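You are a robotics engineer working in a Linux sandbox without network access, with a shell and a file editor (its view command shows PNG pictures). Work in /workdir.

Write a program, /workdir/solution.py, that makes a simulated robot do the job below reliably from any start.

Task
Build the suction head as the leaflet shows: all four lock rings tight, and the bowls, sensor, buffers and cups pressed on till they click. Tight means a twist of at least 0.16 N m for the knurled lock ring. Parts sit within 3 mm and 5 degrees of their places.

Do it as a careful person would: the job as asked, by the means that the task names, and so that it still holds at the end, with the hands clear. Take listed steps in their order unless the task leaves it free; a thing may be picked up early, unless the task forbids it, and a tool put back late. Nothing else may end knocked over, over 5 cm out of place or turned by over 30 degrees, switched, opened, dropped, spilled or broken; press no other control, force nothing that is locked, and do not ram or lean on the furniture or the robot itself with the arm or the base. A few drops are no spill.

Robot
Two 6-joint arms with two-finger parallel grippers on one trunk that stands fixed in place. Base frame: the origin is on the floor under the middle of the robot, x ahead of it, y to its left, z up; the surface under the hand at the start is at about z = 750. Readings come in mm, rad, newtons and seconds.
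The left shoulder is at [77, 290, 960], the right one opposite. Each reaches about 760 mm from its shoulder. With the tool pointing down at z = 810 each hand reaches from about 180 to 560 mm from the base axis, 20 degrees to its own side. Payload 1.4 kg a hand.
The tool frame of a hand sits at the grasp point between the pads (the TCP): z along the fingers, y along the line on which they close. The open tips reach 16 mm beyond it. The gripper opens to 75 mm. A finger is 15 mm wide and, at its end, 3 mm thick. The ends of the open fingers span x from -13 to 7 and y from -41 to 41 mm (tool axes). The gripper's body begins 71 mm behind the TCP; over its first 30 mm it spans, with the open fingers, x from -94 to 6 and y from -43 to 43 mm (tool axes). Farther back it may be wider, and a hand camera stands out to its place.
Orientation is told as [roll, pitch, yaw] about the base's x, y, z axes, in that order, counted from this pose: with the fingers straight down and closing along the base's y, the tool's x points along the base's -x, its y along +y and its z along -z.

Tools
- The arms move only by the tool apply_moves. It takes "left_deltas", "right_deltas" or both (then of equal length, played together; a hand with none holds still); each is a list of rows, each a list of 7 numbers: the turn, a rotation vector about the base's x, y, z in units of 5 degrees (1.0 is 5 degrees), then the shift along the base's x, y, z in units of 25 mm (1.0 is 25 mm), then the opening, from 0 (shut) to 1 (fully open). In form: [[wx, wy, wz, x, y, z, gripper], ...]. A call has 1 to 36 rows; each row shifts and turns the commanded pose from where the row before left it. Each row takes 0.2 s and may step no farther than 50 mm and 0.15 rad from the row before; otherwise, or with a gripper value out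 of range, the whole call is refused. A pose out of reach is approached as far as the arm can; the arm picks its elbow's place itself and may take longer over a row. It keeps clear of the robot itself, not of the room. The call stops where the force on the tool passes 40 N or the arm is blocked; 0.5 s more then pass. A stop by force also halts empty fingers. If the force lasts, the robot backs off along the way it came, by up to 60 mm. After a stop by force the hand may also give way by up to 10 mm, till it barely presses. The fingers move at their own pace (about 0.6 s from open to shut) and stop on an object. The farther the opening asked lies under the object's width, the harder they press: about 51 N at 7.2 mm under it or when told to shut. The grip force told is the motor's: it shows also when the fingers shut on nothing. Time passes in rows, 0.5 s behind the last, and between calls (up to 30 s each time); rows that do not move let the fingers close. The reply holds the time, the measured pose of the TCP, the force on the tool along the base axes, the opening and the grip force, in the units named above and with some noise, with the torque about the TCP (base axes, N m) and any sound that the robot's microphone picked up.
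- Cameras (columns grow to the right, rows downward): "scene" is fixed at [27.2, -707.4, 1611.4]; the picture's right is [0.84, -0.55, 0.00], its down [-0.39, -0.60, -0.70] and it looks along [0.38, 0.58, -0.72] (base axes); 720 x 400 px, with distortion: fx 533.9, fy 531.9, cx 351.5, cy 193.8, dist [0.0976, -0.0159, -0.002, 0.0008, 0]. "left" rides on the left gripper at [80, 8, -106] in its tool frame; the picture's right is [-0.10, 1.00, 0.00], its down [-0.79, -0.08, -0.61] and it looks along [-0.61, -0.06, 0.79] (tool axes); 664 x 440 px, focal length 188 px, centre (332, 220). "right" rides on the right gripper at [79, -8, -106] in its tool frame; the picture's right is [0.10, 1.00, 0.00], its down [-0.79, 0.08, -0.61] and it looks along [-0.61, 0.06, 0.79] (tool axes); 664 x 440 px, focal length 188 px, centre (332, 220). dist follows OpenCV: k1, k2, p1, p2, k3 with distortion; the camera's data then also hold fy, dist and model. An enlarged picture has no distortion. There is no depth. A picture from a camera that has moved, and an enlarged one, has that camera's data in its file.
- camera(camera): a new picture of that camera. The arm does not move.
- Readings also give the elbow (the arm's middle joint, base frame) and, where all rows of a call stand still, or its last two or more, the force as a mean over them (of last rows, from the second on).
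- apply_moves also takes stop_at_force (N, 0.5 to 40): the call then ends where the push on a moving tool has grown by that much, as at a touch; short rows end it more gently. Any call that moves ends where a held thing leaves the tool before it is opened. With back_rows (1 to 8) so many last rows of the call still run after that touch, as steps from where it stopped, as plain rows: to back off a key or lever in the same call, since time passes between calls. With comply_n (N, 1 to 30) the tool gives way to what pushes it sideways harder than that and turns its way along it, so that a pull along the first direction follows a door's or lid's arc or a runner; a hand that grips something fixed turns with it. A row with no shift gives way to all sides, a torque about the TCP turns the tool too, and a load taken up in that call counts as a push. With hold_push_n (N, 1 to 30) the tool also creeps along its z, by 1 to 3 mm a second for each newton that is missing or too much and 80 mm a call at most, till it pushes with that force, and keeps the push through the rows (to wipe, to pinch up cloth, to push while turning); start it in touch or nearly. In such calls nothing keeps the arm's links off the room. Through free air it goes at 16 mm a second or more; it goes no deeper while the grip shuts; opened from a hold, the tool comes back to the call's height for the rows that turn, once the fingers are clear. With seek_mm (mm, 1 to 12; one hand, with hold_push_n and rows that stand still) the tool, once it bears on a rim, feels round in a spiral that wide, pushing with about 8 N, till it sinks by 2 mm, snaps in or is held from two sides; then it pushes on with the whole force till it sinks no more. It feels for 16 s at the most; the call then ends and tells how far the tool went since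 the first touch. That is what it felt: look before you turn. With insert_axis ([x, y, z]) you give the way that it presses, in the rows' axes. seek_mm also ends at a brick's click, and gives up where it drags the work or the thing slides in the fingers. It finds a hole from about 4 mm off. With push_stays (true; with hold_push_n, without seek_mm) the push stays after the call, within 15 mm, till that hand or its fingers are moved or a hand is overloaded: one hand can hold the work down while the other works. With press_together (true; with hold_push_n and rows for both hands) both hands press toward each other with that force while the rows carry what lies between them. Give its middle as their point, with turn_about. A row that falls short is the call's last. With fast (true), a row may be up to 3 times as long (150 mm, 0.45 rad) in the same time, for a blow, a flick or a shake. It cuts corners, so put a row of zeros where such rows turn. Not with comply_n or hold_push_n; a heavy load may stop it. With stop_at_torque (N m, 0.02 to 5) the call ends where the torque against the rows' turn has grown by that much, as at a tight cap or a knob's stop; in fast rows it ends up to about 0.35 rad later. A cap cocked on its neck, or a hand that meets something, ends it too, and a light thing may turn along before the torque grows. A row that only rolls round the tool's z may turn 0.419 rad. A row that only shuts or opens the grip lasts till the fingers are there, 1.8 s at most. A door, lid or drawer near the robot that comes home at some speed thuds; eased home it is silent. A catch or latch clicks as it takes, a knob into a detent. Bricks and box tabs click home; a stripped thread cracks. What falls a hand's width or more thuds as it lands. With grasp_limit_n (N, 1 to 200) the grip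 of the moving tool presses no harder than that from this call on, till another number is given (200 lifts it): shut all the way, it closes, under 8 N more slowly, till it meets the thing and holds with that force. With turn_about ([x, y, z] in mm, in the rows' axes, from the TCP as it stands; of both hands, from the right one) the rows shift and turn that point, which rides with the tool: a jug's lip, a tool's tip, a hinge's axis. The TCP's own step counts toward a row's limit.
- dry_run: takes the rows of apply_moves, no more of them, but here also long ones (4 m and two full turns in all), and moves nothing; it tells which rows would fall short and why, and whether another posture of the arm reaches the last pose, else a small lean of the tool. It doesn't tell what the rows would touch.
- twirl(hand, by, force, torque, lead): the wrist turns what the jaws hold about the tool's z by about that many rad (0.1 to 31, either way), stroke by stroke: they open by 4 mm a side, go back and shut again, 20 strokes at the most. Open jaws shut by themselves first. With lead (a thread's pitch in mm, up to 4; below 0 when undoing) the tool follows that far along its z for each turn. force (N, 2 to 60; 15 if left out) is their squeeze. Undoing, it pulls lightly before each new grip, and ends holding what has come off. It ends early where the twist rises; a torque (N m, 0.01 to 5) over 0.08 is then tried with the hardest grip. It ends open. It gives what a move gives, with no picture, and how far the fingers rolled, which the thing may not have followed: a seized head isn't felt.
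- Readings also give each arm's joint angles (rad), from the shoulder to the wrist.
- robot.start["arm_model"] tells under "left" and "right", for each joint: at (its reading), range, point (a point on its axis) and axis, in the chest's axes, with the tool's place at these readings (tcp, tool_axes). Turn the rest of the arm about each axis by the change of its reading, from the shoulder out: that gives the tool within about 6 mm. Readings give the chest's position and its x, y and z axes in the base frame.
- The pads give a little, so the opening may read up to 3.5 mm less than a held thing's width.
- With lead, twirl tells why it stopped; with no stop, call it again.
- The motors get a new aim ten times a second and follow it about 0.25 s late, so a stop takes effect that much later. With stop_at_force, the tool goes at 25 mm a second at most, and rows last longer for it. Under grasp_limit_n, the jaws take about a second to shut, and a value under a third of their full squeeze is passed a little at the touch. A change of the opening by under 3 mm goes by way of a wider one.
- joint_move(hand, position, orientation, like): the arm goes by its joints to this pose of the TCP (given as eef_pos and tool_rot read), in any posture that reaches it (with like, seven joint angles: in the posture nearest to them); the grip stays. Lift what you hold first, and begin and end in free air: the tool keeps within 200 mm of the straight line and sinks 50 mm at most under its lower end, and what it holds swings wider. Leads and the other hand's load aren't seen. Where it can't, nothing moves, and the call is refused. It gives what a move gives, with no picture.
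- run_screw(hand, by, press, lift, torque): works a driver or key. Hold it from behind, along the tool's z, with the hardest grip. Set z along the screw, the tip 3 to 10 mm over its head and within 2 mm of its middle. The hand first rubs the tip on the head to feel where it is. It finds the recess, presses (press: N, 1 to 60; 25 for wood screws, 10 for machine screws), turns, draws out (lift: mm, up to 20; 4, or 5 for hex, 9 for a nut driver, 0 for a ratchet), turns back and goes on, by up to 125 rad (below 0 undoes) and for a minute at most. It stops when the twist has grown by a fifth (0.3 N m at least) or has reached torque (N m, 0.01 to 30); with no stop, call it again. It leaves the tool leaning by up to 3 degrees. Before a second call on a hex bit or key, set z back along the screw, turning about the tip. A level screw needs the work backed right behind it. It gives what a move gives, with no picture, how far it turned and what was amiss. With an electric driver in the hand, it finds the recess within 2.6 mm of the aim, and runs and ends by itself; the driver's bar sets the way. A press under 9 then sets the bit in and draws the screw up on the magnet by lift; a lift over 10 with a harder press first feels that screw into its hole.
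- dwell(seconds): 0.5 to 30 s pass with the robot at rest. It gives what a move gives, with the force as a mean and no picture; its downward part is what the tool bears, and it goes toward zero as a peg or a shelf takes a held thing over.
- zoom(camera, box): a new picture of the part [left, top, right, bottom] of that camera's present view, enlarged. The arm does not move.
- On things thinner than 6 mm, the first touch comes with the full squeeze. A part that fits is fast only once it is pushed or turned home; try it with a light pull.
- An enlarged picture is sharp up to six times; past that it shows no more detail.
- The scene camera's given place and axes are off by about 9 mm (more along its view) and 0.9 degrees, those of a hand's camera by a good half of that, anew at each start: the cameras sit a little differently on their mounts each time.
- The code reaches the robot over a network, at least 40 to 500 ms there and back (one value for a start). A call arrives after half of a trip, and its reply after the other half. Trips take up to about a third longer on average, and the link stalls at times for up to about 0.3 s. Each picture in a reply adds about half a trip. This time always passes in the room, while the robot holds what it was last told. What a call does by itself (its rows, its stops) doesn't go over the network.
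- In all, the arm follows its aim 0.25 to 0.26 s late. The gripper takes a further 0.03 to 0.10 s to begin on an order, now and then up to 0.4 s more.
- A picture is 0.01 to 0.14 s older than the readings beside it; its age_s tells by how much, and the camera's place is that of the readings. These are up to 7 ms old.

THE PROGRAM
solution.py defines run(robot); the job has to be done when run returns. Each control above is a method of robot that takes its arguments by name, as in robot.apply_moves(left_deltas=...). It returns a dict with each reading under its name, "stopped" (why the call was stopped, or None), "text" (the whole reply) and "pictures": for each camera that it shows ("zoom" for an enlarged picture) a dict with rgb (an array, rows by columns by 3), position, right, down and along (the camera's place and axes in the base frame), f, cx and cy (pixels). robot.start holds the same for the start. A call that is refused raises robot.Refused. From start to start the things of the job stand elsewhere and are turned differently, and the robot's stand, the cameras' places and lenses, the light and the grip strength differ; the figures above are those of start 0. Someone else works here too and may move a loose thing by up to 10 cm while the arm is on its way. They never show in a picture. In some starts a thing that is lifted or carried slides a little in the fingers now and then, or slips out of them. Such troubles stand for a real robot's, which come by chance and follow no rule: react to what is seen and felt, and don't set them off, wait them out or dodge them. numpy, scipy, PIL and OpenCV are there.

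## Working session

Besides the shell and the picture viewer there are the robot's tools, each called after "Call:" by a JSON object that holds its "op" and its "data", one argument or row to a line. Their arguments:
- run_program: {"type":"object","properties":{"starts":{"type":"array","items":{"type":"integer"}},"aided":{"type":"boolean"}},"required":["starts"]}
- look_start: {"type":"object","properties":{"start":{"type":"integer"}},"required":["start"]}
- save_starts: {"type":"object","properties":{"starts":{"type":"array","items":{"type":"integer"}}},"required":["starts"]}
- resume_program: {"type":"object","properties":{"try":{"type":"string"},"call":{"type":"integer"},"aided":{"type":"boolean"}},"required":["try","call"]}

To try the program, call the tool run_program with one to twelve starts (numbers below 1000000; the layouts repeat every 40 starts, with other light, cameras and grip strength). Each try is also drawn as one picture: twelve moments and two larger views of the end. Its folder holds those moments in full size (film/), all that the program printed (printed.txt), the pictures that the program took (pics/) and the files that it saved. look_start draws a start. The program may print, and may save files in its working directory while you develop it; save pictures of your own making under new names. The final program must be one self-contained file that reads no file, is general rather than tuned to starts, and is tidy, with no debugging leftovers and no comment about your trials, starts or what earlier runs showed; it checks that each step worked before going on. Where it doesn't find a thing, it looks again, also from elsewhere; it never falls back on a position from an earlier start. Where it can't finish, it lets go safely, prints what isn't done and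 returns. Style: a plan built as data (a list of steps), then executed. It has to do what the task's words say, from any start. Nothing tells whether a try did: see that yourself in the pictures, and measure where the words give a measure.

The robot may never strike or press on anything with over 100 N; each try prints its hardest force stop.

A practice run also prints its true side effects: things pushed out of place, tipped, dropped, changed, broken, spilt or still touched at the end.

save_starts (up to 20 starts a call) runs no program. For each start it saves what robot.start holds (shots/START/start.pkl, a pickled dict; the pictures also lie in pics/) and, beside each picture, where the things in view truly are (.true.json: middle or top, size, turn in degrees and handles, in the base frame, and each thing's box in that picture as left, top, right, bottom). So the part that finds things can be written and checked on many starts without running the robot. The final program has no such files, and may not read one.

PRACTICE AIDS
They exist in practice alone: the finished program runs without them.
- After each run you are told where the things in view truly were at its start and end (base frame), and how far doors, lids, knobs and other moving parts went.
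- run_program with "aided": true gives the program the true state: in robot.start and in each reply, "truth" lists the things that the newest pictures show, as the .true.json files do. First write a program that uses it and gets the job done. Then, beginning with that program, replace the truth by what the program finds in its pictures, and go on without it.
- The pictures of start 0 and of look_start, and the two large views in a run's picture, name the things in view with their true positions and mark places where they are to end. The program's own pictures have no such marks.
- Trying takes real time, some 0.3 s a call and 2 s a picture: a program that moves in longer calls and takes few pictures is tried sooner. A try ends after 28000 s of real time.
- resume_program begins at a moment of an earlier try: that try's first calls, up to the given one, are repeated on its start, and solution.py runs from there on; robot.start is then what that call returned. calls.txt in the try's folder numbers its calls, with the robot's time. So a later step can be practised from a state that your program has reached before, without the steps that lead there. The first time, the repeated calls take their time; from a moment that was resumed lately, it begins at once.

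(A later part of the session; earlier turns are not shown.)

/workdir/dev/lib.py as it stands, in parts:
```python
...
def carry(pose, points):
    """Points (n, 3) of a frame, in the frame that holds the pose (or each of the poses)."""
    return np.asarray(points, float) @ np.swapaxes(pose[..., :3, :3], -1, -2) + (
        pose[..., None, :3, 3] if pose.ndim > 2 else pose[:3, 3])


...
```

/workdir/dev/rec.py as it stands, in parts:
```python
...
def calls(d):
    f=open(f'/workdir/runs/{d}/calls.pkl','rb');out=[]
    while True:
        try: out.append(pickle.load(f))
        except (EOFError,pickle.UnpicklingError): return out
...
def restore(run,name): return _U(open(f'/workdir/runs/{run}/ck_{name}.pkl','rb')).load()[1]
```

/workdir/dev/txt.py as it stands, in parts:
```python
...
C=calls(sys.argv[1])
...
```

```bash
cd /workdir && cat src/d_chain.py src/e_search.py src/b_model.py; cat dev/full.py dev/build.py dev/hts.py dev/rec.py dev/ed.py; ls dev
```

```text
# ---------------------------------------------------------------- the arms

class Chain:
    """An arm's nominal kinematics in the robot's base frame."""

    JOINTS = [0, 1, 3, 4, 5, 6]
    SQUARE = np.array([0, 0, 1, 1, 1, 0]) * np.pi / 2

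    def __init__(self, start, hand):
        model = start["arm_model"][hand]
        chest = np.round(start["chest position"], 0)
        self.limits = np.array(model["range"])[self.JOINTS]
        self.zero = np.array(model["at"])[self.JOINTS]
        self.points = np.array(model["point"])[self.JOINTS] + chest
        self.axes = unit(np.array(model["axis"])[self.JOINTS])
        axes = Rotation.from_matrix(np.array(model["tool_axes"]).T).as_matrix()
        self.tool = pose_of(axes, np.array(model["tcp"]) + chest)
        tool, self.points, axes = self.forward(self.SQUARE)
        self.points[:, 1] = self.points[0, 1]
        self.zero, self.axes = self.SQUARE, np.round(axes)
        self.tool = pose_of(TOOL_DOWN, [tool[0, 3], self.points[0, 1], tool[2, 3]])
        upper, fore = np.diff(self.points[1:4], axis=0)
        self.straight = self.SQUARE[2] - angle_between(unit(upper), unit(fore))

    def forward(self, joints):
        """The tool's pose, and a point on each joint's axis with that axis."""
        joints = np.asarray(joints)
        link = pose_of(place=np.zeros(joints.shape[:-1] + (3,)))
        turns = turn((joints - self.zero)[..., None] * self.axes)
        moves = pose_of(turns, self.points - (turns @ self.points[:, :, None])[..., 0])
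        points, axes = [], []
        for index in range(6):
            points.append(link[..., :3, :3] @ self.points[index] + link[..., :3, 3])
            axes.append(link[..., :3, :3] @ self.axes[index])
            link = link @ moves[..., index, :, :]
        return link @ self.tool, np.stack(points, -2), np.stack(axes, -2)

    def solve(self, poses):
        """Joint angles for tool poses, elbow up; NaN where the arm is too short."""
        foot = self.points[0]
        wrist = np.array([self.points[5, 0], foot[1], self.points[4, 2]])
        _, shoulder, elbow, knuckle = (self.points[:4, 0] - foot[0]) + 1j * self.points[:4, 2]
        rotation = poses[..., :3, :3] @ TOOL_DOWN
        centre = poses[..., :3, 3] - rotation @ (self.tool[:3, 3] - wrist)
        out = centre - foot
        swing = np.arctan2(out[..., 1], out[..., 0])
        rest = turn(-swing[..., None] * Z) @ rotation
        pitch = np.arctan2(rest[..., 0, 2], rest[..., 2, 2])
        lean = -np.arcsin(np.clip(rest[..., 1, 2], -1, 1))
        roll = np.arctan2(rest[..., 1, 0], rest[..., 1, 1])
        drop = wrist[0] - foot[0] + 1j * wrist[2] - knuckle
        span = (np.hypot(out[..., 0], out[..., 1]) + 1j * centre[..., 2]
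                - drop * np.exp(-1j * pitch) - shoulder)
        upper, fore = elbow - shoulder, knuckle - elbow
        cosine = (abs(span) ** 2 - abs(upper) ** 2 - abs(fore) ** 2) / (2 * abs(upper * fore))
        bend = np.arccos(np.where(np.abs(cosine) < 1, cosine, np.nan)) + np.angle(fore / upper)
        lift = -np.angle(span / (upper + fore * np.exp(-1j * np.nan_to_num(bend))))
        signs = self.axes.sum(1)
        return self.SQUARE + signs * np.stack([swing, lift, bend, pitch - lift - bend, lean, roll], -1)

    def torques(self, tool, points, axes):
        """The arm's weight on each joint in N m, roughly."""
        centres = np.array([points[0], (points[1] + points[2]) / 2, (points[2] + points[3]) / 2,
                            points[4], points[5], carry(tool, [-10, 0, -105])])
        newtons = np.array([0, 12.8, 9.8, 4.4, 3.9, 7.4])
        moments = np.cumsum((centres * newtons[:, None])[::-1], 0)[::-1]
        levers = moments - np.cumsum(newtons[::-1])[::-1, None] * points
        return (axes * np.cross(levers, -Z)).sum(1) / 1000


class Calibration:
    """Where an arm's tool and camera truly are for its readings, learnt from pictures.

    A Kalman filter holds the foot's pose in the mat's frame, each joint's offset,
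    sag under weight and play, the camera's pose on its mount, and a rest that
    is only good near the posture of the last picture.
    """

    FOOT, OFFSET, SAG, PLAY, MOUNT, REST = (slice(6 * n, 6 * n + 6) for n in range(6))
    UNMODELLED = np.diag([0.6] * 3 + [0.002] * 3) ** 2
    WOBBLE = np.diag([0.25] * 3 + [0.001] * 3) ** 2
    DOUBT = np.diag([2.5] * 3 + [0.008] * 3) ** 2

    def __init__(self, chain, mount, base):
        self.chain, self.nominal_mount, self.nominal_base = chain, mount, base
        self.state = np.zeros(36)
        self.state[self.SAG] = [0, 0.0008, 0.001, 0.008, 0.018, 0.02]
        self.state[self.PLAY] = [-0.0028, -0.0008, -0.0003, -0.0004, -0.001, -0.001]
        self.spread = np.diag([25, 25, 10, 0.015, 0.015, 0.04,
                               0.01, 0.02, 0.03, 0.05, 0.04, 0.04,
                               1e-5, 0.001, 0.002, 0.004, 0.007, 0.01,
                               0.0012, 0.0007, 0.0005, 0.0005, 0.0007, 0.0007,
                               4, 3, 5, 0.007, 0.007, 0.007, 0, 0, 0, 0, 0, 0]) ** 2
        self.anchor = np.full(6, 10.0)

    @property
    def base(self):
        """The robot's base frame in the mat's frame, as this arm's foot has it."""
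        foot = pose_of(place=self.chain.points[0])
        return nudged(self.nominal_base @ foot, self.state[self.FOOT]) @ inverse(foot)

    @property
    def stand(self):
        """The frame of the robot's stand: in the midst of the arm's reach, the tool is where it is read."""
        middle, heading = self.chain.points[0] * [0, 0.8, 0] + [380, 0, 950], frame_toward(Z, self.base[:3, 0])
        joints = self.chain.solve(pose_of(TOOL_DOWN, middle))
        return pose_of(heading, self.tool(joints, 0)[:3, 3] - heading @ middle)

    @property
    def mount(self):
        return nudged(self.nominal_mount, self.state[self.MOUNT])

    def errors(self, joints, sides):
        torques = self.chain.torques(*self.chain.forward(joints))
        return self.state[self.OFFSET] + self.state[self.SAG] * torques + self.state[self.PLAY] * sides

    def fade(self, joints):
        return np.exp(-np.linalg.norm(joints - self.anchor) / 1.0)

    def tool(self, joints, sides):
        """The tool's true pose for joint readings; sides tells where each joint came from."""
        pose = self.base @ self.chain.forward(joints + self.errors(joints, sides))[0]
        return nudged(pose, self.state[self.REST] * self.fade(joints))

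    def joints(self, pose, sides=0):
        """The joint readings at which the tool truly has this pose."""
        rest = self.state[self.REST] * np.nan_to_num(self.fade(self.rough_joints(pose)))
        true = self.chain.solve(inverse(self.base) @ nudged(pose, -rest))
        if np.isnan(true).any():
            raise Trouble("a place is out of reach")
        return true - self.errors(true - self.state[self.OFFSET], sides)

    def rough_tool(self, joints):
        return self.base @ self.chain.forward(joints + self.state[self.OFFSET])[0]

    def rough_joints(self, poses):
        return self.chain.solve(inverse(self.base) @ poses) - self.state[self.OFFSET]

    def camera(self, joints, sides):
        """Move the filter to a posture.  Gives the camera's expected pose and how it depends on the state."""
        keep = np.r_[np.ones(30), np.full(6, self.fade(joints))]
        self.state, self.spread, self.anchor = self.state * keep, self.spread * np.outer(keep, keep), joints
        self.spread[self.REST, self.REST] += (1 - keep[-1] ** 2) * self.UNMODELLED
        base, tool = self.base, self.tool(joints, sides)
        torques = self.chain.torques(*self.chain.forward(joints))
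        _, points, axes = self.chain.forward(joints + self.errors(joints, sides))
        points, axes = carry(base, points), axes @ base[:3, :3].T
        pose = tool @ self.mount
        by_joint = np.r_[np.cross(axes, pose[:3, 3] - points).T, axes.T]
        by_foot, by_rest = np.eye(6), np.eye(6)
        by_foot[:3, 3:] = np.cross(np.eye(3), pose[:3, 3] - points[0]).T
        by_rest[:3, 3:] = np.cross(np.eye(3), pose[:3, 3] - tool[:3, 3]).T
        by_mount = np.kron(np.eye(2), tool[:3, :3])
        return pose, np.c_[by_foot, by_joint, by_joint * torques, by_joint * sides, by_mount, by_rest]

    def learn(self, slopes, noise, step, information):
        """Take in a fit that moved a quantity by step; slopes ties it to the state."""
        total = slopes @ self.spread @ slopes.T + noise
        shared = self.spread @ slopes.T
        gained = np.linalg.solve(np.eye(len(step)) + information @ total, information)
        self.state = self.state + shared @ np.linalg.solve(total, step)
        self.spread = self.spread - shared @ gained @ shared.T
        self.spread = (self.spread + self.spread.T) / 2 + np.diag(np.diag(self.spread)) * 1e-5

    def find_fingers(self, view, opening):
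        """Learn the camera's place on the hand from a view of the fingers, and tell if they were found."""
        expected, outline = self.mount, finger_outline(opening)
        spread, noise = self.spread[self.MOUNT, self.MOUNT], np.diag([0.4, 0.3, 0.5] + [0.003] * 3) ** 2
        view.pose = expected
        align_by_edges(view, spread + noise, *outline)
        information, share = align_to_outline(view, expected, spread + noise, [7, 5, 3, 3], lambda eye: outline)
        print('fingers', share, step_between(expected, view.pose) * [1, 1, 1, 57, 57, 57])  # DEV
        if share > 0.6:
            self.learn(np.eye(36)[self.MOUNT], noise, step_between(expected, view.pose), information)
        return share > 0.6

    def locate(self, view, joints, sides):
        """Set a view's pose by the fixture's edges in it, learn from it, and tell if they were found."""
        expected, slopes = self.camera(joints, sides)
        spread = slopes @ self.spread @ slopes.T + self.WOBBLE
        across = np.c_[np.eye(3) / 200, np.cross(np.eye(3), expected[:3, 2]).T]
        doubt = np.sqrt(np.linalg.eigvalsh(across @ spread @ across.T)[-1])
        view.pose = expected
        if doubt > 0.05:
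            align_by_blue(view, spread)
        elif view.shows(view.project(fixture_outline(view.eye)[0])).sum() < 25:
            return False
        begin, best = view.pose, (0, expected)
        for searching in (False, True):
            view.pose = begin
            if searching:
                align_by_edges(view, self.DOUBT + spread * min(1, (0.02 / doubt) ** 2), *fixture_outline(view.eye))
            reaches = [reach for reach in (10, 7) if reach < 2.5 * doubt * view.f and not searching]
            share = align_to_outline(view, expected, spread + self.DOUBT, reaches + [4.5, 3, 2.5])[1]
            best = max(best, (share - 0.05 * searching, view.pose), key=lambda pair: pair[0])
            if share > 0.8:
                break
        for loosen in (0 * self.DOUBT, self.DOUBT):
            view.pose, total = best[1], spread + slopes[:, self.REST] @ loosen @ slopes[:, self.REST].T
            information, share = align_to_outline(view, expected, total, [2.5, 2])
            step = step_between(expected, view.pose)
            surprise = step @ np.linalg.solve(total, step)
            if best[0] < 0.7 or (share > best[0] - 0.12 and surprise < 60):
                break
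        if loosen.any(): print('    LOOSE', round(best[0], 2), round(share, 2), step * [1, 1, 1, 57, 57, 57])  # DEV
        view.share, view.chi, view.doubt, view.step, view.searched = share, surprise, doubt * view.f, step, searching  # DEV
        if share < 0.55 or surprise > 200 * share ** 3:
            view.pose = expected
            return False
        self.spread[self.REST, self.REST] += loosen
        self.learn(slopes, self.WOBBLE, step, information)
        return True


# ---------------------------------------------------------------- finding things

@dataclass(eq=False)
class Part:
    kind: str
    pose: np.ndarray
    plain: bool = False  # its pose is known well enough to grip it
    fitted: bool = False  # it is in its place on the plate
    failures: int = 0

    @property
    def shape(self):
        return SHAPES[self.kind]

    @property
    def middle(self):
        return carry(self.pose, self.shape.middle)

    @property
    def axis(self):
        return self.pose[:3, 2]

    @property
    def hull(self):
        return carry(self.pose, self.shape.hull)

    @property
    def solid(self):
        return Solid.rod(self.pose[:3, 3], self.axis, self.shape.radius, self.shape.length)

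    def hide_in(self, views):
        for view in views:
            view.hide(self.hull, int(0.8 * view.scale_at(self.middle)) + 1)

    def score(self, views):
        return self.shape.score(views, self.middle[None, None], self.axis[None])[0, 0]

    def overlaps(self, other):
        return other.solid.distance(self.middle[None])[0] < 0.6 * self.shape.radius


def views_of(views, point, most=4):
    """The views that show a point best."""
    probes = point + np.array([(x, y, 0) for x in (-14, 0, 14) for y in (-14, 0, 14)])
    worth = [view.shows(view.project(probes)).mean() * min(view.scale_at(point), 3) for view in views]
    return [views[index] for index in np.argsort(worth)[::-1][:most] if worth[index] > 0.15]


def busy_patches(views, low, high, leaflet):
    """The middles of the patches of ground where the views show edges that nothing explains,
    the busiest first, and how busy they are."""
    x, y = np.meshgrid(*(np.arange(a + PATCH / 2, b, PATCH) for a, b in zip(low, high)))
    points = np.c_[x.ravel(), y.ravel(), np.zeros(x.size)]
    points[:, 2] = ground_height(points) + 10
    points = points[leaflet.distance(points) > 6]
    total, count = np.zeros(len(points)), np.zeros(len(points))
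    for view in views:
        ahead = view.on_level(view.size / 2, 0)
        maps = view.maps(ahead)
        scale = view.scale_at(ahead) / maps.shrink
        ridges = (np.maximum(maps.ridges - 0.3, 0) + 0.3 * maps.colour("red")) * maps.open
        marks, tangents = fixture_outline(view.eye)
        lines = view.project(marks[:, None] + tangents[:, None] * [[-6], [6]]) / maps.shrink
        cv2.polylines(ridges, list(lines[(lines > -1e3).all((1, 2))].astype(np.int32)), False, 0, 4)
        sheet = view.project(leaflet.corners[:4]) / maps.shrink
        if (sheet > -1e3).all():
            cv2.fillConvexPoly(ridges, cv2.convexHull(sheet.astype(np.int32)), 0)
        cells = maps.cells(view.project(points))
        ridges, shown = (cv2.GaussianBlur(image, (0, 0), 9 * scale).ravel()[cells] * view.within(view.project(points))
                         for image in (ridges, maps.open.astype(np.float32)))
        total += np.sqrt(ridges * scale * shown)
        count += shown
    busy = total / (count + 0.4)
    order = np.argsort(-busy)
    return points[order], busy[order]


def best_guess(views, shape, patch, axes, steps):
    """The best of a grid of resting poses in a patch, and its score."""
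    grid = (np.arange(steps) + 0.5) * PATCH / steps - PATCH / 2
    centres = patch + np.array([(x, y, 0) for x in grid for y in grid])
    centres, scores = shape.resting_score(views, np.tile(centres, (len(axes), 1, 1)), axes)
    best = np.unravel_index(np.argmax(scores), scores.shape)
    return shape.placed(centres[best], axes[best[0]]), scores[best]


def all_axes(count):
    """Directions spread evenly over the sphere."""
    heights = 1 - (2 * np.arange(count) + 1) / count
    return level(2.39996 * np.arange(count)) * np.sqrt(1 - heights ** 2)[:, None] + heights[:, None] * Z


def find_parts(views, wanted, known, refuted, leaflet, area, eager):
    """Find up to so many parts of each kind in an area, besides the known ones and those refuted
    twice: first those that stand, then, where edges are left over, those that lean or lie.
    Grey parts that lie are easily mistaken, so only an eager search takes faint ones."""
    wanted, found = dict(wanted), []
    for part in known:
        part.hide_in(views)
    for steps, tilt, hidden in ((10, 0, post_solids()), (8, 12 * DEG, [Solid.box(LABEL)])):
        for view in views:
            for solid in hidden:
                view.hide(solid.corners, 1)
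        kinds = [kind for kind in wanted if wanted[kind]]
        most = 200 // max(len(kinds), 2) if tilt else 200
        patches, busy = busy_patches(views, *area, leaflet) if kinds else ([], np.zeros(0))
        patches = [(patch, views_of(views, patch)) for patch in patches[:min(most, (busy > 0.06).sum())]]
        guesses = []
        print('  patches', len(patches), [(*p[:2].astype(int).tolist(), round(float(b), 2)) for (p, _), b in zip(patches, busy)] if tilt else '')  # DEV
        for kind in kinds:
            shape = SHAPES[kind]
            axes = np.r_[all_axes(100), shape.lying_axes(30)] if tilt else Z[None]
            rough = [(*best_guess(seen, shape, patch, axes, steps), seen) for patch, seen in patches if seen]
            for pose, score, seen in sorted(rough, key=lambda guess: -guess[1])[:3 * wanted[kind] + 2]:
                if score > 0.2:
                    pose, score = shape.search(seen, pose, (2.0, tilt), True, 4)
                    grey = shape.colour in ("pale", "cool") and not eager
                    doubt = max(0.15 * (len(seen) < 2), (0.03 + 0.1 * grey) * (tilt > 0))
                    guesses.append((score - doubt, doubt, Part(kind, pose), seen))
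        for score, doubt, part, seen in sorted(guesses, key=lambda guess: -guess[0]):
            print('  guess', part.kind, part.middle, part.pose[:3, 2], round(score, 2), len(seen)) if score > 0.3 and tilt else 0  # DEV
            doubt += 0.12 * (sum(other.kind == part.kind for other in known + found) >= COUNTS[part.kind])
            if (wanted[part.kind] and not any(part.overlaps(other) for other in known + found)
                    and sum(part.kind == other.kind and part.overlaps(other) for other in refuted) < 2
                    and leaflet.distance(part.hull).min() > -10 and part.score(seen) > SURE + doubt):
                wanted[part.kind] -= 1
                part.plain = score > 0.68 and not tilt and on_open_mat(part.middle)
                found.append(part)
                part.hide_in(views)
    return found


def leaflet_solid(views=()):
    """The leaflet and its stand, fitted to the views; without views, all the room it may take."""
    lean, half, height = turn(28 * DEG * Y), 208, 300
    if not views:
        return Solid.box([[0, -260, 0], [200, 330, height + 10]], pose_of(lean, [105, 0, TABLE_Z]))
    corners = np.array([(0, -half, 0), (0, half, 0), (0, half, height), (0, -half, height)]) @ lean.T
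    points, tangents = joined([line_points(a, b, 20) for a, b in zip(corners, np.roll(corners, -1, 0))])
    generator, best = np.random.default_rng(0), np.array([145, 35, 0.0])
    for number, narrow in enumerate((1, 0.15, 0.09, 0.05, 0.03)):
        tries = best + generator.standard_normal((300 if number else 3000, 3)) * [35, 50, 0.12] * narrow
        poses = pose_of(turn(tries[:, 2:] * Z), tries * [1, 1, 0] + TABLE_Z * Z)
        scores = sum(view.edge_score(carry(poses, points), tangents, 2 if number < 3 else 1) for view in views)
        best, pose = tries[np.argmax(scores)], poses[np.argmax(scores)]
    return Solid.box([[-8, -half - 12, 0], [150, half + 12, height + 10]], pose @ pose_of(lean))


# ---------------------------------------------------------------- the kit

MAT_HEIGHT = 762.0
TABLE_Z = -12.0
TABLE_FRONT = -246.0
PLATE_Z = 32.0
MAT = np.array([[-200.0, -400.0, TABLE_Z], [90.0, 400.0, 0.0]])
PLATE = np.array([[-60.0, -120.0, PLATE_Z - 18], [60.0, 120.0, PLATE_Z]])
BAR = np.array([[-163.0, -76.0, 0.0], [-131.0, 76.0, 14.6]])
STEMS = [(38.0, 95.0), (38.0, -95.0), (-38.0, 95.0), (-38.0, -95.0)]
STEM_HEIGHT = 56.0
SEATS = [(30.0, 31.0), (30.0, -31.0)]
SENSOR_HOLE = (-34.0, 0.0)
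BUFFER_HOLES = [(-34.0, 46.0), (-34.0, -46.0)]
BAR_HOLES = [(-147.0, 60.0), (-147.0, 0.0), (-147.0, -60.0)]
PINS = [(5.5, 363.5), (5.5, 307), (5.5, 251), (5.5, 195), (-147, 280), (-147, 220),
        (-75.5, -200), (-75.5, -276), (-75.5, -352), (14.5, -352)]
LABEL = np.array([[-202.0, 239.0, TABLE_Z], [-186.0, 392.0, 0.0]])
AREA = np.array([[-252.0, -480.0], [156.0, 528.0]])
PATCH = 24.0
SURE = 0.47
PITCH = 1.25
SNUG, TIGHT = 0.2, 0.3  # twists in N m
WRIST_FRICTION = 0.13
COUNTS = {"spring": 4, "ring": 4, "filter": 2, "bowl": 2, "sensor": 1, "buffer": 2, "cup": 4}
ROBOT_DECK = np.array([[-85.0, -430.0, 790.0], [162.0, 430.0, 858.0]])
SHOULDERS = [(60.0, 300.0, 850.0), (60.0, -300.0, 850.0)]
HAND_CORNERS = np.array([(x, y, z) for x in (-94, 6) for y in (-45, 45) for z in (-68, -110)])


def ground_height(points):
    """The height of the table, the mat, the bar or the plate under each point."""
    x, y = points[..., 0], points[..., 1]
    height = np.full(x.shape, TABLE_Z)
    for low, high in (MAT, BAR, PLATE):
        height[(x > low[0]) & (x < high[0]) & (y > low[1]) & (y < high[1])] = high[2]
    return height


def on_open_mat(point, margin=16):
    return not ground_height(point + margin * level(np.arange(8) * np.pi / 4)).any()


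def finger_corners(opening, side):
    """Corners of one finger's hull in the tool frame."""
    outline = [(7, 16, 3), (-9, 16, 3), (7, -10, 8), (-36, -10, 8), (7, -55, 23), (-84, -55, 23),
               (7, -71, 23), (-98, -62, 23), (-98, -71, 23)]
    return np.array([(x, side * (opening / 2 + y), z) for x, z, thick in outline for y in (0, thick)])



RESUME = None
SKIP = ()
LIMIT = 12
def main(robot):
    if RESUME:
        bench, first = restore(*RESUME)
        for arm in bench.arms: arm.take(robot.start) if arm.hand + '_eef_pos' in robot.start else 0
    else:
        bench, first = Bench(robot), 0; bench.survey()
    end = 'done'
    for k in range(first, len(PLAN)):
        if k in SKIP: continue
        checkpoint((bench, k), str(k)); print('STEP', k, PLAN[k], 't', bench.working.reply['t'])
        if not carry_out(robot, bench, PLAN[k]):
            end = 'FAILED at %d %s' % (k, PLAN[k]); break
    finish(robot, bench)
    import resource
    return end + ', troubles %d, not in %d, slid %d, MB %d' % (*(open('dev.txt').read().count(w) for w in ('TROUBLE', 'NOT IN', 'SLID')), resource.getrusage(0).ru_maxrss / 1000)
"""build.py [tail.py]: join the sources into solution.py; with a tail, a development run"""
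import sys,glob,re
src=''.join(open(f).read() for f in sorted(glob.glob('/workdir/src/[a-z]_*.py')))
open('/workdir/dev/lib.py','w').write(src+'\ndef dev_view(*a): pass\ndef dev_part(*a): pass\n')
if len(sys.argv)>1:
    out=src+open('/workdir/dev/devlog.py').read()+open(sys.argv[1]).read()
else:
    out=''.join(l for l in src.splitlines(True) if not l.rstrip().endswith('# DEV')).rstrip()+'\n'
open('/workdir/solution.py','w').write(out)
from rec import *
import glob,sys
for d in sorted(glob.glob('/workdir/runs/'+sys.argv[1]+'*')):
    run=d.split('/')[-1]; C=calls(run); last={h:np.array(C[0][2][h+'_eef_pos']) for h in('left','right')}; out=[]
    for n,(name,a,r) in enumerate(C):
        for h in last:
            rows=np.array(a.get(h+'_deltas',[]))
            if len(rows) and rows[-1,6]==0 and np.linalg.norm(rows[:,3:5].sum(0))*25>45:
                p=last[h]+np.cumsum(rows[:,3:6],0)*25; out.append('%d'%(p[:,2].max()-762))
            if h+'_eef_pos' in r: last[h]=np.array(r[h+'_eef_pos'])
    print(run,' '.join(out))
"""reading recorded runs"""
from lib import *
import pickle
from x import tile
np.set_printoptions(precision=2,suppress=True,linewidth=200)
def calls(d):
    f=open(f'/workdir/runs/{d}/calls.pkl','rb');out=[]
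    while True:
        try: out.append(pickle.load(f))
        except (EOFError,pickle.UnpicklingError): return out
def shot(reply,cam=None):
    p=dict(reply['pictures'][cam] if cam else list(reply['pictures'].values())[0]);p['rgb']=cv2.imdecode(p['rgb'],cv2.IMREAD_UNCHANGED);return p
def fitlog(d):
    f=open(f'/workdir/runs/{d}/fits.pkl','rb');out=[]
    while True:
        try: out.append(pickle.load(f))
        except EOFError: return out
def views(d,tag=None,only=None):
    C=calls(d);out=[]
    import os
    base=restore(d,'0')[0].arms[0].calibration.base if os.path.exists(f'/workdir/runs/{d}/ck_0.pkl') else None
    for r in pickle.load(open(f'/workdir/runs/{d}/views.pkl','rb')):
        if only is not None and r['n'] not in only: continue
        if tag and not any(t in r['tag'] for t in ([tag] if isinstance(tag,str) else tag)): continue
        v=View(shot(C[r['n']][2]),r['pose']);v.__dict__.update({k:x for k,x in r.items() if k!='pose'});v.truth=C[r['n']][2].get('truth')
        for side in (-1,1): v.hide(finger_corners(v.width,side),3,v.mount)
        v.hide(HAND_CORNERS,3,v.mount)
        if base is not None: v.hide_box(ROBOT_DECK+[[-4],[4]],base)
        v.bare=v.hidden.copy()
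        out.append(v)
    return out
def dots(im,uv,col=(0,255,0),k=1,r=1.0):
    for u in uv:
        if abs(u).max()<2000: cv2.circle(im,tuple(np.round((u*k+(k-1)/2)*8).astype(int).tolist()),int(8*r),col,-1,cv2.LINE_AA,3)
    return im
def overlay(w,k=2):
    return dots(cv2.resize(w.rgb,None,fx=k,fy=k,interpolation=cv2.INTER_CUBIC),w.project(fixture_outline(w.eye,True)[0]),k=k)
class _U(pickle.Unpickler):
    def persistent_load(s, i): return None
    def find_class(s, m, n):
        import lib
        return getattr(lib,n) if 'run_path' in m else super().find_class(m, n)
def restore(run,name): return _U(open(f'/workdir/runs/{run}/ck_{name}.pkl','rb')).load()[1]
def sub(path, *pairs):
    path='/workdir/'+path; s=open(path).read()
    for a,b in zip(pairs[::2],pairs[1::2]):
        assert s.count(a)==1,(path,a,s.count(a))
        s=s.replace(a,b)
    open(path,'w').write(s)
def cut(path, start, end, new=''):
    path='/workdir/'+path; s=open(path).read(); assert s.count(start)==1,(start,s.count(start))
    i=s.index(start); j=s.index(end,i) if end else len(s)
    open(path,'w').write(s[:i]+new+s[j:])
__pycache__
ba.py
ba2.py
both.py
bs.py
bs2.py
bs3.py
build.py
cm.py
common.py
cov.py
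crop.py
deck.py
dep.py
devlog.py
dk.py
dk2.py
drift.py
dry.py
dry2.py
e.py
e1.py
e2.py
e3.py
e4.py
e5.py
e_dry.py
ed.py
fake.py
findt.py
fing.py
fing2.py
fits.py
fr1.py
full.py
hl.py
holdt.py
hts.py
jl.py
jr.py
kin1.py
kin2.py
lab.py
leaf.py
lib.py
lie.py
ms.py
msgs.py
mt.py
noise.py
noise2.py
noise3.py
old_arm.py
ov.py
p.py
p1.py
p2.py
p3.py
p4.py
p5.py
p6.py
pins.py
plant.py
prof.py
rec.py
rect.py
replay.py
rl.py
rt.py
rv.py
sc.py
sh.py
st.py
stiff.py
sv.py
sw.py
t1.py
t2.py
t3.py
t4.py
ticks.py
txt.py
where.py
x.py
```

```bash
cd /workdir && tail -60 runs/024_start2/dev.txt | cut -c1-200; cd dev; python hts.py 024; cat devlog.py; cat txt.py
```

```text
  over [-0.16  0.4   2.5 ] [-0.28 -0.14]
  lower [-37.07  95.62  50.56] [1.8, 0.9, 3.4] False
  lower [-37.13  95.62  49.06] [3.0, 1.3, 6.0] False
  pushed 10 [-37.24  95.09  45.03] [-0.17  0.14 -0.05] False [1.2, 0.4, 11.1] [0.04, 0.0, -0.03] 
  eased [-36.82  96.01  45.84] [4.2, 2.1, 1.7]
  pushed 17 [-37.44  95.05  40.35] [-0.32  0.37 -0.02] True [-2.5, -2.2, 15.1] [0.09, -0.18, -0.02] 
  eased [-36.95  95.48  41.14] [4.8, 3.2, 2.9]
  height cup 0.76 0.9 [-37.99  95.    43.52]
CHECKPOINT 22 880
STEP 22 press on the cup at (-38.0, -95.0) t 1368.3
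    LOOSE 0.92 0.9 [-1.18 -0.24  1.25  0.34  0.02  0.33]
  inspect cup 0.33 0.78 [-0.96  0.09  0.27]
pick cup [-220.88 -226.23    3.46] [-0.95  0.11  0.28] right tilt -70 cost 6.2 direct
  confirm cup 0.75 0.92 [-203.88 -227.5    -1.59] moved [-0.17  0.63 -0.02]
  land [-0.96  0.05  0.09]
  at part [-2.48 -1.31 -0.43]
  slipped 0.79 [0. 0.] -1.0 
  hold 0.81 0.91 w 38.4 [-0.02 -0.18 -0.96 -0.3   1.47 -0.  ]
press on the cup at (-38.0, -95.0): the arm was stopped in row 9 (right hand): the held thing left the tool; the commanded pose is now the measured one
TROUBLE 898
  SHORT 902
press on the cup at (-38.0, -95.0): the arm does not get there
TROUBLE 903
  SHORT 906
press on the cup at (-38.0, -95.0): the arm does not get there
TROUBLE 907
  SHORT 910
press on the cup at (-38.0, -95.0): the arm does not get there
TROUBLE 911
  SHORT 914
press on the cup at (-38.0, -95.0): the arm does not get there
TROUBLE 915
  SHORT 918
press on the cup at (-38.0, -95.0): the arm does not get there
TROUBLE 919
  SHORT 922
press on the cup at (-38.0, -95.0): the arm does not get there
TROUBLE 923
  SHORT 926
press on the cup at (-38.0, -95.0): the arm does not get there
TROUBLE 927
  SHORT 930
press on the cup at (-38.0, -95.0): the arm does not get there
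TROUBLE 931
  SHORT 934
press on the cup at (-38.0, -95.0): the arm does not get there
TROUBLE 935
  SHORT 938
press on the cup at (-38.0, -95.0): the arm does not get there
TROUBLE 939
  SHORT 942
press on the cup at (-38.0, -95.0): the arm does not get there
TROUBLE 943
  SHORT 946
press on the cup at (-38.0, -95.0): the arm does not get there
TROUBLE 947
  SHORT 950
clearing the hands: the arm does not get there
  SHORT 954
clearing the hands: the arm does not get there
024_start0 158 159 124 154 152 159 148 154 111 164 155 81 118 151 124 145 147 163 146 192 132 150 127 182 169 130 180 158 131 180
024_start1 149 145 125 150 147 142 121 116 150 153 128 168 114 253 161 105 147 178 121 180 160 185 152
024_start12 124 131 126 169 159 122 193 149 127 148 127 152 157 145 148 187 70 126 149 123 147 181 130 183 188
024_start14 119 151 183 147 148 148 117 108 147 134 160 151 79 123 149 142 91 131 76 156 76 111 67 131 151 87 129 70 143 142 126 145 127 192 186 130 199 151
024_start16 130 122 121 123 130 132 124 120 150 112 147 138 172 141 200 69 126 152 124 172 154 180 120 150
024_start17 153 147 125 111 151 126 146 120 110 149 150 150 159 153 181 77 127 148 71 117 162 147 140 120 166 123 183 125 197 155
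024_start2 116 143 130 125 135 143 116 127 148 145 110 161 148 187 142 61 98 112 143 146 186 244
024_start3 119 151 155 154 149 151 152 135 147 136 147 149 191 154 70 105 114 163 125 172 143 204 151
024_start4 144 143 151 129 120 112 120 148 100 150 141 138 145 174 114 145 118 188 159 161 143
024_start50 144 141 117 107 150 146 149 191 161 152 147 144 104 188 70 115 151 89 111 72 121 105 144 134 121 187 140 182 125 176 142
024_start53 153 151 149 150 147 147 146 133 144 112 149 156 145 183 76 124 76 130 186 110 145 75 123 68 166 124 193 154 122 171 146 123 173 148
024_start8 151 154 151 125 148 148 128 156 155 128 145 165 195 145 151 67 97 151 123 179 139 187 125 169 153

import pickle, sys, time, traceback
class Recorder:
    """logs every call to calls.pkl (a stream of pickles; pictures as png)"""
    def __init__(s, robot):
        s.r, s.start, s.Refused, s.n = robot, robot.start, robot.Refused, 0
        s.file = open('calls.pkl', 'wb'); s.put('start', {}, robot.start)
    def put(s, name, args, reply):
        reply = dict(reply)
        reply['pictures'] = {c: dict(p, rgb=cv2.imencode('.png', p['rgb'], [cv2.IMWRITE_PNG_COMPRESSION, 1])[1]) for c, p in reply.get('pictures', {}).items()}
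        pickle.dump((name, args, reply), s.file); s.file.flush()
    def __getattr__(s, name):
        def call(**args):
            reply = getattr(s.r, name)(**args); s.n += 1; s.put(name, args, reply); return reply
        return call
np.set_printoptions(precision=2, suppress=True, linewidth=200)
def run(robot):
    global REC
    out = sys.stdout; sys.stdout = open('dev.txt', 'w', buffering=1); t = time.time(); REC = Recorder(robot); end = None
    try: end = main(REC)
    except Exception:
        traceback.print_exc(file=sys.stdout); end = traceback.format_exc()[-300:]
    sys.stdout = out
    print('wall %.0f cpu %.0f' % (time.time() - t, time.process_time()), end or '')

import os
DEV = dict(views=[], k=0)
def dev_view(arm, view):
    view.n = REC.n
    DEV['views'].append(dict(n=REC.n, tag='wide' if view.f < 200 else 'zoom', hand=arm.hand, pose=view.pose, located=view.located, tool=arm.pose, mount=arm.calibration.mount, width=arm.width, reading=arm.reading, sides=arm.sides))
    pickle.dump(DEV['views'], open('views.pkl', 'wb'))
    if hasattr(view, 'share') and (not view.located or view.share < 0.6 or view.chi > 30): print('    view', REC.n, view.located, 'f %.0f share %.2f chi %.0f' % (view.f, view.share, view.chi), view.step * [1, 1, 1, 57, 57, 57])
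def dev_part(views, shape, pose, tag):
    os.makedirs('fits', exist_ok=True); kind = [k for k in SHAPES if SHAPES[k] is shape][0]
    for v in views:
        im = np.clip(255 * (v.rgb / 255.) ** 0.7 * (1 - 0.25 * (v.hidden[..., None] > 0)), 0, 255).astype(np.uint8)
        p = np.r_[carry(pose, shape.outline(carry(inverse(pose), v.eye), 1.5)[0])]
        for pts, col in ((p, (0, 255, 0)), (fixture_outline(v.eye)[0], (255, 0, 255))):
            for u in v.project(pts):
                if abs(u).max() < 2000: cv2.circle(im, tuple(np.round(u * 8).astype(int).tolist()), 8, col, -1, cv2.LINE_AA, 3)
        cv2.putText(im, '%d %s' % (v.n, tag), (5, 18), 0, 0.6, (255, 255, 0), 2)
        cv2.imwrite('fits/%04d_%s_%s.jpg' % (v.n, tag, kind), im[..., ::-1], [cv2.IMWRITE_JPEG_QUALITY, 85])
    pickle.dump((tag, kind, [v.n for v in views], pose), open('fits.pkl', 'ab'))
class _P(pickle.Pickler):
    def persistent_id(s, o): return 'robot' if isinstance(o, Recorder) else None
class _U(pickle.Unpickler):
    def persistent_load(s, i): return REC
    def find_class(s, m, n): return globals()[n] if n in ('Bench', 'Arm', 'Chain', 'Calibration', 'Part', 'Solid', 'Stop') else super().find_class(m, n)
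def checkpoint(state, name):
    import copyreg, types
    mod = sys.modules.setdefault(Bench.__module__, types.ModuleType(Bench.__module__))
    for k, v in list(globals().items()):
        if isinstance(v, type): setattr(mod, k, v)
    _P(open('ck_%s.pkl' % name, 'wb')).dump((REC.n, state)); print('CHECKPOINT', name, REC.n)
def restore(run, name):
    REC.n, state = _U(open('/workdir/runs/%s/ck_%s.pkl' % (run, name), 'rb')).load(); return state
def say(tag, r, hand):
    import re
    extra = [l for l in r['text'].splitlines() if not re.match(r'(t|\w+ joints allow[^:]*|left_\w[\w ]*|right_\w[\w ]*|chest \w+):', l)]
    print('  ', tag, REC.n, 't %.1f' % r['t'], 'F', np.array(r[hand + '_force']), 'M', np.array(r[hand + '_ft_torque']), 'w', r[hand + '_gripper_width'], r['stopped'] or '', ' | '.join(extra))
"""txt.py run first last: what the replies say beyond the readings"""
from rec import *
import sys,re
C=calls(sys.argv[1])
for n,(name,a,r) in enumerate(C):
    if int(sys.argv[2])<=n<=int(sys.argv[3]) and 't' in r:
        h='left' if 'left_deltas' in a or a.get('hand')=='left' else 'right'
        extra=[l for l in r['text'].splitlines() if not re.match(r'(t|\w+ joints allow[^:]*|left_\w[\w ]*|right_\w[\w ]*|chest \w+):', l)]
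        print(n,name[:5],len(a.get(h+'_deltas',[])),{k:v for k,v in a.items() if k in('hold_push_n','seek_mm','stop_at_torque')},r['t'],np.array(r[h+'_eef_pos']),np.array(r[h+'_force']),np.array(r[h+'_ft_torque']),r[h+'_gripper_width'],' | '.join(extra))
```

```bash
cd /workdir/dev && cat > edge.py <<'E'
from rec import *
import glob,sys
for d in sorted(glob.glob('/workdir/runs/'+sys.argv[1]+'*')):
    run=d.split('/')[-1]; C=calls(run); last={h:np.array(C[0][2][h+'_eef_pos']) for h in('left','right')}; out=[]
    b=restore(run,'0')[0]; st={a.hand:a.calibration.stand for a in b.arms}
    for n,(name,a,r) in enumerate(C):
        for h in last:
            rows=np.array(a.get(h+'_deltas',[]))
            if len(rows) and rows[-1,6]==0 and np.linalg.norm(rows[:,3:5].sum(0))*25>45:
                p=carry(st[h],np.r_[[last[h]],last[h]+np.cumsum(rows[:,3:6],0)*25]); k=np.argmin(p[:,0])
                if p[k,0]<-158: out.append('[%d: from %d min %d y %d z %d to %d]'%(n,p[0,0],p[k,0],p[k,1],p[k,2],p[-1,0]))
            if h+'_eef_pos' in r: last[h]=np.array(r[h+'_eef_pos'])
    print(run,' '.join(out))
E
python edge.py 024; python edge.py 023;  python txt.py 024_start2 893 902 | cut -c1-330
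```

```text
024_start0 [147: from -200 min -200 y 135 z 97 to -38] [179: from -159 min -159 y 97 z 98 to -41] [391: from -223 min -223 y 199 z 108 to 30] [752: from -225 min -229 y 354 z 142 to 17] [862: from -221 min -221 y -150 z 121 to -38] [1022: from -177 min -179 y -205 z 149 to -43]
024_start1 [159: from -185 min -185 y 230 z 86 to -41] [510: from -214 min -214 y 333 z 89 to -141] [629: from -186 min -186 y 105 z 89 to 29] [790: from -219 min -219 y -55 z 114 to -36] [911: from -161 min -161 y -107 z 105 to 31] [987: from -183 min -183 y -328 z 103 to -42]
024_start12 [155: from -162 min -162 y 269 z 90 to -48] [200: from -180 min -180 y 130 z 87 to 35] [405: from -212 min -213 y 320 z 189 to -173] [799: from -194 min -194 y 87 z 111 to -32] [836: from -197 min -197 y 193 z 105 to -38] [898: from -179 min -179 y -264 z 103 to 35]
024_start14 [132: from -224 min -224 y 151 z 96 to 28] [380: from -194 min -196 y 243 z 86 to 29] [733: from -186 min -186 y 296 z 85 to 19] [763: from -194 min -194 y 375 z 84 to 22] [900: from -158 min -158 y 155 z 105 to -42] [1070: from -240 min -241 y -98 z 102 to -43]
024_start16 [81: from -195 min -195 y 142 z 87 to 34] [203: from -213 min -213 y 228 z 93 to -38] [615: from -182 min -182 y 204 z 89 to 25] [645: from -189 min -189 y -13 z 90 to 21] [764: from -199 min -199 y -300 z 109 to -42] [830: from -183 min -183 y 321 z 106 to -38] [862: from -179 min -179 y 66 z 104 to 32] [992: from -230 min -230 y -187 z 94 to -33]
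024_start17 [136: from -185 min -185 y 125 z 88 to -39] [179: from -226 min -226 y 76 z 82 to -105] [561: from -222 min -222 y -34 z 96 to -103] [708: from -163 min -163 y 180 z 89 to 27] [796: from -225 min -227 y 300 z 148 to -41] [982: from -188 min -188 y -122 z 105 to -39]
024_start2 [166: from -204 min -204 y 229 z 93 to -38] [472: from -216 min -216 y 365 z 88 to -62] [613: from -186 min -186 y 39 z 89 to 23] [769: from -200 min -200 y -14 z 106 to -37] [898: from -229 min -229 y -221 z 93 to -38]
024_start3 [169: from -217 min -217 y 259 z 99 to -42] [746: from -196 min -196 y -15 z 106 to -39] [880: from -229 min -229 y -245 z 96 to -50]
024_start4 [528: from -218 min -218 y 132 z 89 to -39] [633: from -190 min -190 y -20 z 89 to 22] [836: from -216 min -216 y -124 z 107 to -40] [876: from -216 min -216 y -165 z 107 to -40]
024_start50 [175: from -137 min -177 y 385 z 107 to -143] [429: from -209 min -211 y 221 z 104 to -50] [520: from -209 min -209 y 323 z 91 to -34] [983: from -198 min -198 y -219 z 103 to -43]
024_start53 [70: from -160 min -161 y 288 z 104 to 28] [115: from -207 min -207 y 365 z 87 to 29] [191: from -226 min -226 y 96 z 94 to -42] [347: from -194 min -194 y 135 z 91 to 32] [633: from -180 min -180 y 245 z 88 to 24] [669: from -224 min -226 y 206 z 108 to -174] [697: from -178 min -178 y 171 z 85 to 20] [873: from -220 min -220 y -36 z 89 to -177] [900: from -180 min -180 y -101 z 78 to -51] [1008: from -195 min -195 y -263 z 101 to -48]
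024_start8 [106: from -167 min -167 y 329 z 85 to 34] [139: from -182 min -182 y 167 z 91 to -36] [176: from -190 min -190 y 374 z 91 to -41] [576: from -193 min -193 y 54 z 94 to 27] [775: from -193 min -194 y 248 z 137 to -40] [903: from -202 min -202 y -320 z 102 to -43]
023_start0 [158: from -199 min -199 y 137 z 96 to -38] [191: from -159 min -159 y 97 z 98 to -41]
023_start10 [377: from -208 min -213 y 194 z 191 to -47] [465: from -211 min -211 y 323 z 91 to -37] [912: from -193 min -193 y -218 z 104 to -42]
023_start11 [100: from -179 min -179 y 300 z 85 to 30] [320: from -179 min -179 y 152 z 87 to 31] [650: from -225 min -225 y 365 z 104 to -177] [678: from -173 min -173 y 385 z 82 to 11] [944: from -216 min -217 y 86 z 130 to -41] [986: from -235 min -236 y -65 z 122 to -44]
023_start13 [67: from -161 min -161 y 287 z 91 to 28] [119: from -204 min -204 y 364 z 91 to 31] [189: from -227 min -227 y 91 z 98 to -41] [633: from -181 min -181 y 250 z 87 to 27] [672: from -226 min -229 y 204 z 108 to -174] [704: from -172 min -172 y 164 z 85 to 20] [861: from -220 min -220 y -36 z 88 to -178] [889: from -180 min -180 y -102 z 77 to -52] [988: from -195 min -195 y -264 z 101 to -47]
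023_start15 [598: from -191 min -192 y -10 z 99 to 21] [767: from -183 min -183 y -219 z 118 to -34] [802: from -190 min -190 y 186 z 105 to -55] [911: from -180 min -180 y -314 z 106 to -34]
023_start18 [67: from -177 min -177 y 171 z 89 to 33] [138: from -224 min -224 y 364 z 86 to -171] [194: from -179 min -180 y 365 z 97 to -55] [382: from -163 min -164 y 417 z 113 to 31] [700: from -214 min -214 y -56 z 93 to 24] [996: from -225 min -225 y -108 z 88 to -139]
023_start19 [466: from -199 min -199 y 202 z 89 to -90] [602: from -171 min -171 y 368 z 85 to 23] [785: from -182 min -182 y 268 z 111 to -41] [852: from -166 min -166 y -159 z 104 to 36]
023_start3 [199: from -223 min -223 y 319 z 88 to -47] [817: from -199 min -199 y -18 z 105 to -40] [981: from -236 min -237 y -239 z 106 to -46]
023_start5 [437: from -180 min -180 y 255 z 82 to -49] [696: from -184 min -184 y 90 z 108 to -42] [810: from -197 min -198 y -82 z 112 to -44] [854: from -176 min -176 y -257 z 104 to -40]
023_start6 [94: from -176 min -176 y 118 z 88 to 34] [275: from -183 min -184 y 365 z 98 to 35] [558: from -188 min -188 y 197 z 87 to 24] [693: from -187 min -187 y -66 z 114 to -41] [731: from -191 min -191 y -166 z 89 to -135] [896: from -180 min -180 y -251 z 105 to -40]
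023_start7 [144: from -220 min -221 y 267 z 99 to -37] [320: from -176 min -176 y 125 z 85 to 46] [395: from -181 min -181 y 237 z 83 to -33] [475: from -172 min -172 y 355 z 89 to -27] [558: from -202 min -202 y 162 z 92 to 34] [592: from -224 min -225 y 83 z 105 to 33] [1005: from -176 min -176 y -328 z 106 to -38]
023_start9 [105: from -185 min -185 y 3 z 91 to 35] [175: from -199 min -200 y 262 z 101 to -38] [280: from -170 min -170 y 228 z 82 to 35] [448: from -200 min -200 y 56 z 90 to -32] [563: from -184 min -186 y 309 z 84 to 20] [650: from -185 min -185 y -104 z 113 to -44] [678: from -165 min -166 y 112 z 136 to -42] [822: from -181 min -181 y -192 z 103 to -39]
894 apply 1 {} 1390.0 [ 208.1 -367.4  781.3] [0.4 1.4 2.3] [-0.02  0.03  0.  ] 38.4 
895 apply 6 {} 1391.9 [ 214.  -369.8  815.3] [-0.7  0.1 -2.6] [-0.05 -0.02  0.03] 38.4 
896 apply 2 {} 1393.0 [ 215.8 -370.8  854.2] [ 0.5 -0.1 -2.5] [-0.07 -0.06  0.02] 38.4 
898 apply 24 {} 1395.8 [ 246.  -343.5 1001.4] [ 4.4 -0.8  2.1] [ 0.03 -0.08 -0.04] 0.0 heard: thud, thud, thud, thud | stopped in row 9 (right hand): the held thing left the tool; the commanded pose is now the measured one
899 apply 1 {} 1396.7 [ 245.8 -343.5 1001.6] [ 3.3 -0.7  1.8] [ 0.01  0.02 -0.07] 0.0 heard: thud
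900 apply 2 {} 1397.8 [ 245.7 -343.5 1001.5] [ 2.4 -1.3  0.9] [ 0.04  0.03 -0.08] 0.0 
901 apply 1 {} 1398.9 [ 245.5 -343.6 1001.4] [ 1.8 -0.6  1. ] [ 0.04 -0.04 -0.02] 9.9 
902 apply 6 {} 1400.4 [ 246.  -342.8 1012.4] [-0.7  0.8 -2.9] [ 0.01 -0.05  0.01] 9.9 right hand out of reach, approached as far as the arm can: row 4 (row 4: joint 4 at its end (1 is at the shoulder); short by 4.0 mm and 0.0 rad)
```

```bash
cd /workdir/runs && grep -l -E 'left the tool|slipped from' 0[12]*/dev.txt | while read f; do echo $f; grep -B3 -A1 -E 'left the tool|slipped from' $f | grep -E 'left the tool|slipped from|TROUBLE' | cut -c1-110; done; ls | tr '\n' ' '
```

```text
017_start5/dev.txt
   cmd -96.0 yaw -93.5 176 t 354.4 F [-1.1 -1.   0.7] M [ 0.01 -0.03 -0.06] w 0.0 stopped in row 4 (right hand
023_start0/dev.txt
slip on the ring at (38.0, 95.0): the arm was stopped in row 2 (left hand): the held thing left the tool; the 
TROUBLE 244
slip on the ring at (38.0, -95.0): the ring has slipped from the fingers
TROUBLE 418
slip on the ring at (-38.0, 95.0): the arm was stopped in row 1 (left hand): the held thing left the tool; the
TROUBLE 765
024_start0/dev.txt
slip on the ring at (38.0, 95.0): the ring has slipped from the fingers
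TROUBLE 206
024_start2/dev.txt
press on the cup at (-38.0, -95.0): the arm was stopped in row 9 (right hand): the held thing left the tool; t
TROUBLE 898
002_start1 003_start1 004_start1 005_start1 006_start0 006_start1 006_start2 006_start3 007_start1 007_start41 008_start1 008_start41 008_start81 009_start12 010_start0 010_start18 010_start2 011_start1 011_start11 012_start1 013_start1 014_start5 014_start6 015_start5 015_start6 016_start3 016_start5 016_start7 016_start8 017_start5 018_start3 018_start5 018_start7 018_start8 019_start3 019_start5 019_start7 020_start0 020_start1 020_start3 020_start5 020_start7 020_start8 021_start10 021_start11 021_start14 021_start17 021_start18 021_start19 021_start2 021_start3 021_start7 022_start10 022_start11 022_start12 022_start13 022_start17 022_start19 022_start2 022_start4 022_start7 022_start8 022_start9 023_start0 023_start10 023_start11 023_start13 023_start15 023_start18 023_start19 023_start3 023_start5 023_start6 023_start7 023_start9 024_start0 024_start1 024_start12 024_start14 024_start16 024_start17 024_start2 024_start3 024_start4 024_start50 024_start53 024_start8 
```

```bash
cd /workdir/dev && python txt.py 023_start0 238 246 | cut -c1-260; python txt.py 023_start0 412 419 | cut -c1-260; python txt.py 023_start0 759 766 | cut -c1-260; python txt.py 024_start0 200 207 | cut -c1-260; grep -c SLID ../runs/02[34]*/dev.txt | tr '\n' ' '
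```

```text
238 apply 5 {} 340.8 [550.5   9.8 808.2] [-0.8  0.6  1.7] [-0.02  0.05 -0.03] 40.1 
239 apply 5 {} 342.4 [549.8   9.1 805.9] [ 2.  -0.2  1.5] [-0.03  0.01 -0.04] 40.1 
240 apply 2 {} 343.5 [549.9   9.5 795.9] [ 5.7 -2.2 -0.4] [ 0.    0.09 -0.04] 40.1 
242 apply 1 {} 344.7 [549.    9.8 794. ] [-2.1  1.5  1. ] [ 0.    0.04 -0.04] 24.8 
243 apply 6 {} 346.5 [546.7  11.  823.5] [-1.2  0.4 -3.3] [-0.02 -0.07 -0.02] 25.7 
244 apply 2 {} 347.7 [549.9  11.3 850.9] [ 0.6 -0.4  1.3] [0.06 0.12 0.01] 0.2 stopped in row 2 (left hand): the held thing left the tool; the commanded pose is now the measured one
245 apply 1 {} 348.5 [549.7  11.1 850.9] [ 1.1 -0.3  1.2] [0.   0.07 0.02] 0.2 
246 apply 2 {} 349.5 [548.7  10.  850.6] [ 4.2 -1.2  2.2] [0.02 0.05 0.  ] 0.2 
412 apply 5 {} 622.3 [315.7  58.3 797.3] [0.5 0.1 2.8] [-0.03  0.02  0.03] 40.2 
413 apply 4 {} 623.7 [315.5  57.7 778.9] [ 0.1 -0.5  1.2] [-0.02  0.05 -0.05] 40.2 
415 apply 1 {} 625.0 [315.3  57.6 778.7] [0.2 0.5 3.1] [-0.05  0.08  0.04] 25.0 
416 apply 6 {} 626.8 [319.1  60.8 816.9] [ 2.7  2.5 -3.5] [ 0.05 -0.07  0.03] 25.0 
417 apply 2 {} 627.8 [322.6  62.9 856.7] [-1.3 -2.4 -2.2] [ 0.08 -0.04  0.04] 0.0 
419 apply 1 {} 628.8 [322.8  62.3 856.3] [ 1.7 -0.5  0.1] [-0.01 -0.02  0.02] 0.0 heard: thud | stopped in row 1 (right hand): the held thing left the tool; the commanded pose is now the measured one
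759 apply 3 {} 1261.8 [451.4 278.  775.2] [-4.  -1.1  1.2] [-0.01  0.02  0.06] 40.0 
761 apply 1 {} 1263.1 [452.1 278.  775.4] [-2.2 -0.7  0.7] [ 0.02 -0.04 -0.03] 24.1 
762 apply 6 {} 1264.9 [451.5 277.4 809.6] [-0.9 -0.4 -4.1] [-0.05 -0.06 -0.02] 24.1 
763 apply 2 {} 1265.9 [449.3 278.  849.1] [ 0.6 -1.4 -2.3] [-0.03 -0.09  0.05] 25.1 
765 apply 16 {} 1267.1 [451.2 277.7 850.1] [3. 1. 1.] [-0.02  0.03  0.02] 0.0 stopped in row 1 (left hand): the held thing left the tool; the commanded pose is now the measured one
766 apply 1 {} 1267.9 [451.1 277.7 850.1] [2.5 1.2 0.6] [ 0.01  0.01 -0.03] 0.0 
200 apply 5 {} 257.1 [502.8  28.6 805.3] [ 0.4 -0.4  1.5] [-0.01  0.06  0.04] 39.8 
201 apply 3 {} 258.3 [502.1  27.4 790.3] [-3.7 -2.7  1.3] [-0.04  0.01  0.  ] 39.8 
203 apply 1 {} 259.6 [502.4  27.9 790.4] [-0.9  0.1  2.4] [-0.02 -0.01  0.01] 24.5 
204 apply 6 {} 261.4 [503.5  27.9 823.2] [-0.8 -0.8 -2.2] [ 0.04 -0.05  0.  ] 24.5 
205 apply 2 {} 262.4 [505.1  28.4 849.6] [ 3.1  1.8 -1.5] [ 0.03 -0.07  0.01] 0.0 
207 apply 1 {} 263.5 [505.4  28.  849.5] [1.1 0.  0.5] [-0.02  0.02  0.  ] 0.0 stopped in row 1 (right hand): the held thing left the tool; the commanded pose is now the measured one
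../runs/023_start0/dev.txt:0 ../runs/023_start10/dev.txt:0 ../runs/023_start11/dev.txt:0 ../runs/023_start13/dev.txt:1 ../runs/023_start15/dev.txt:0 ../runs/023_start18/dev.txt:1 ../runs/023_start19/dev.txt:1 ../runs/023_start3/dev.txt:0 ../runs/023_start5/dev.txt:0 ../runs/023_start6/dev.txt:0 ../runs/023_start7/dev.txt:0 ../runs/023_start9/dev.txt:0 ../runs/024_start0/dev.txt:0 ../runs/024_start1/dev.txt:0 ../runs/024_start12/dev.txt:0 ../runs/024_start14/dev.txt:1 ../runs/024_start16/dev.txt:0 ../runs/024_start17/dev.txt:0 ../runs/024_start2/dev.txt:0 ../runs/024_start3/dev.txt:0 ../runs/024_start4/dev.txt:0 ../runs/024_start50/dev.txt:1 ../runs/024_start53/dev.txt:2 ../runs/024_start8/dev.txt:1 
```

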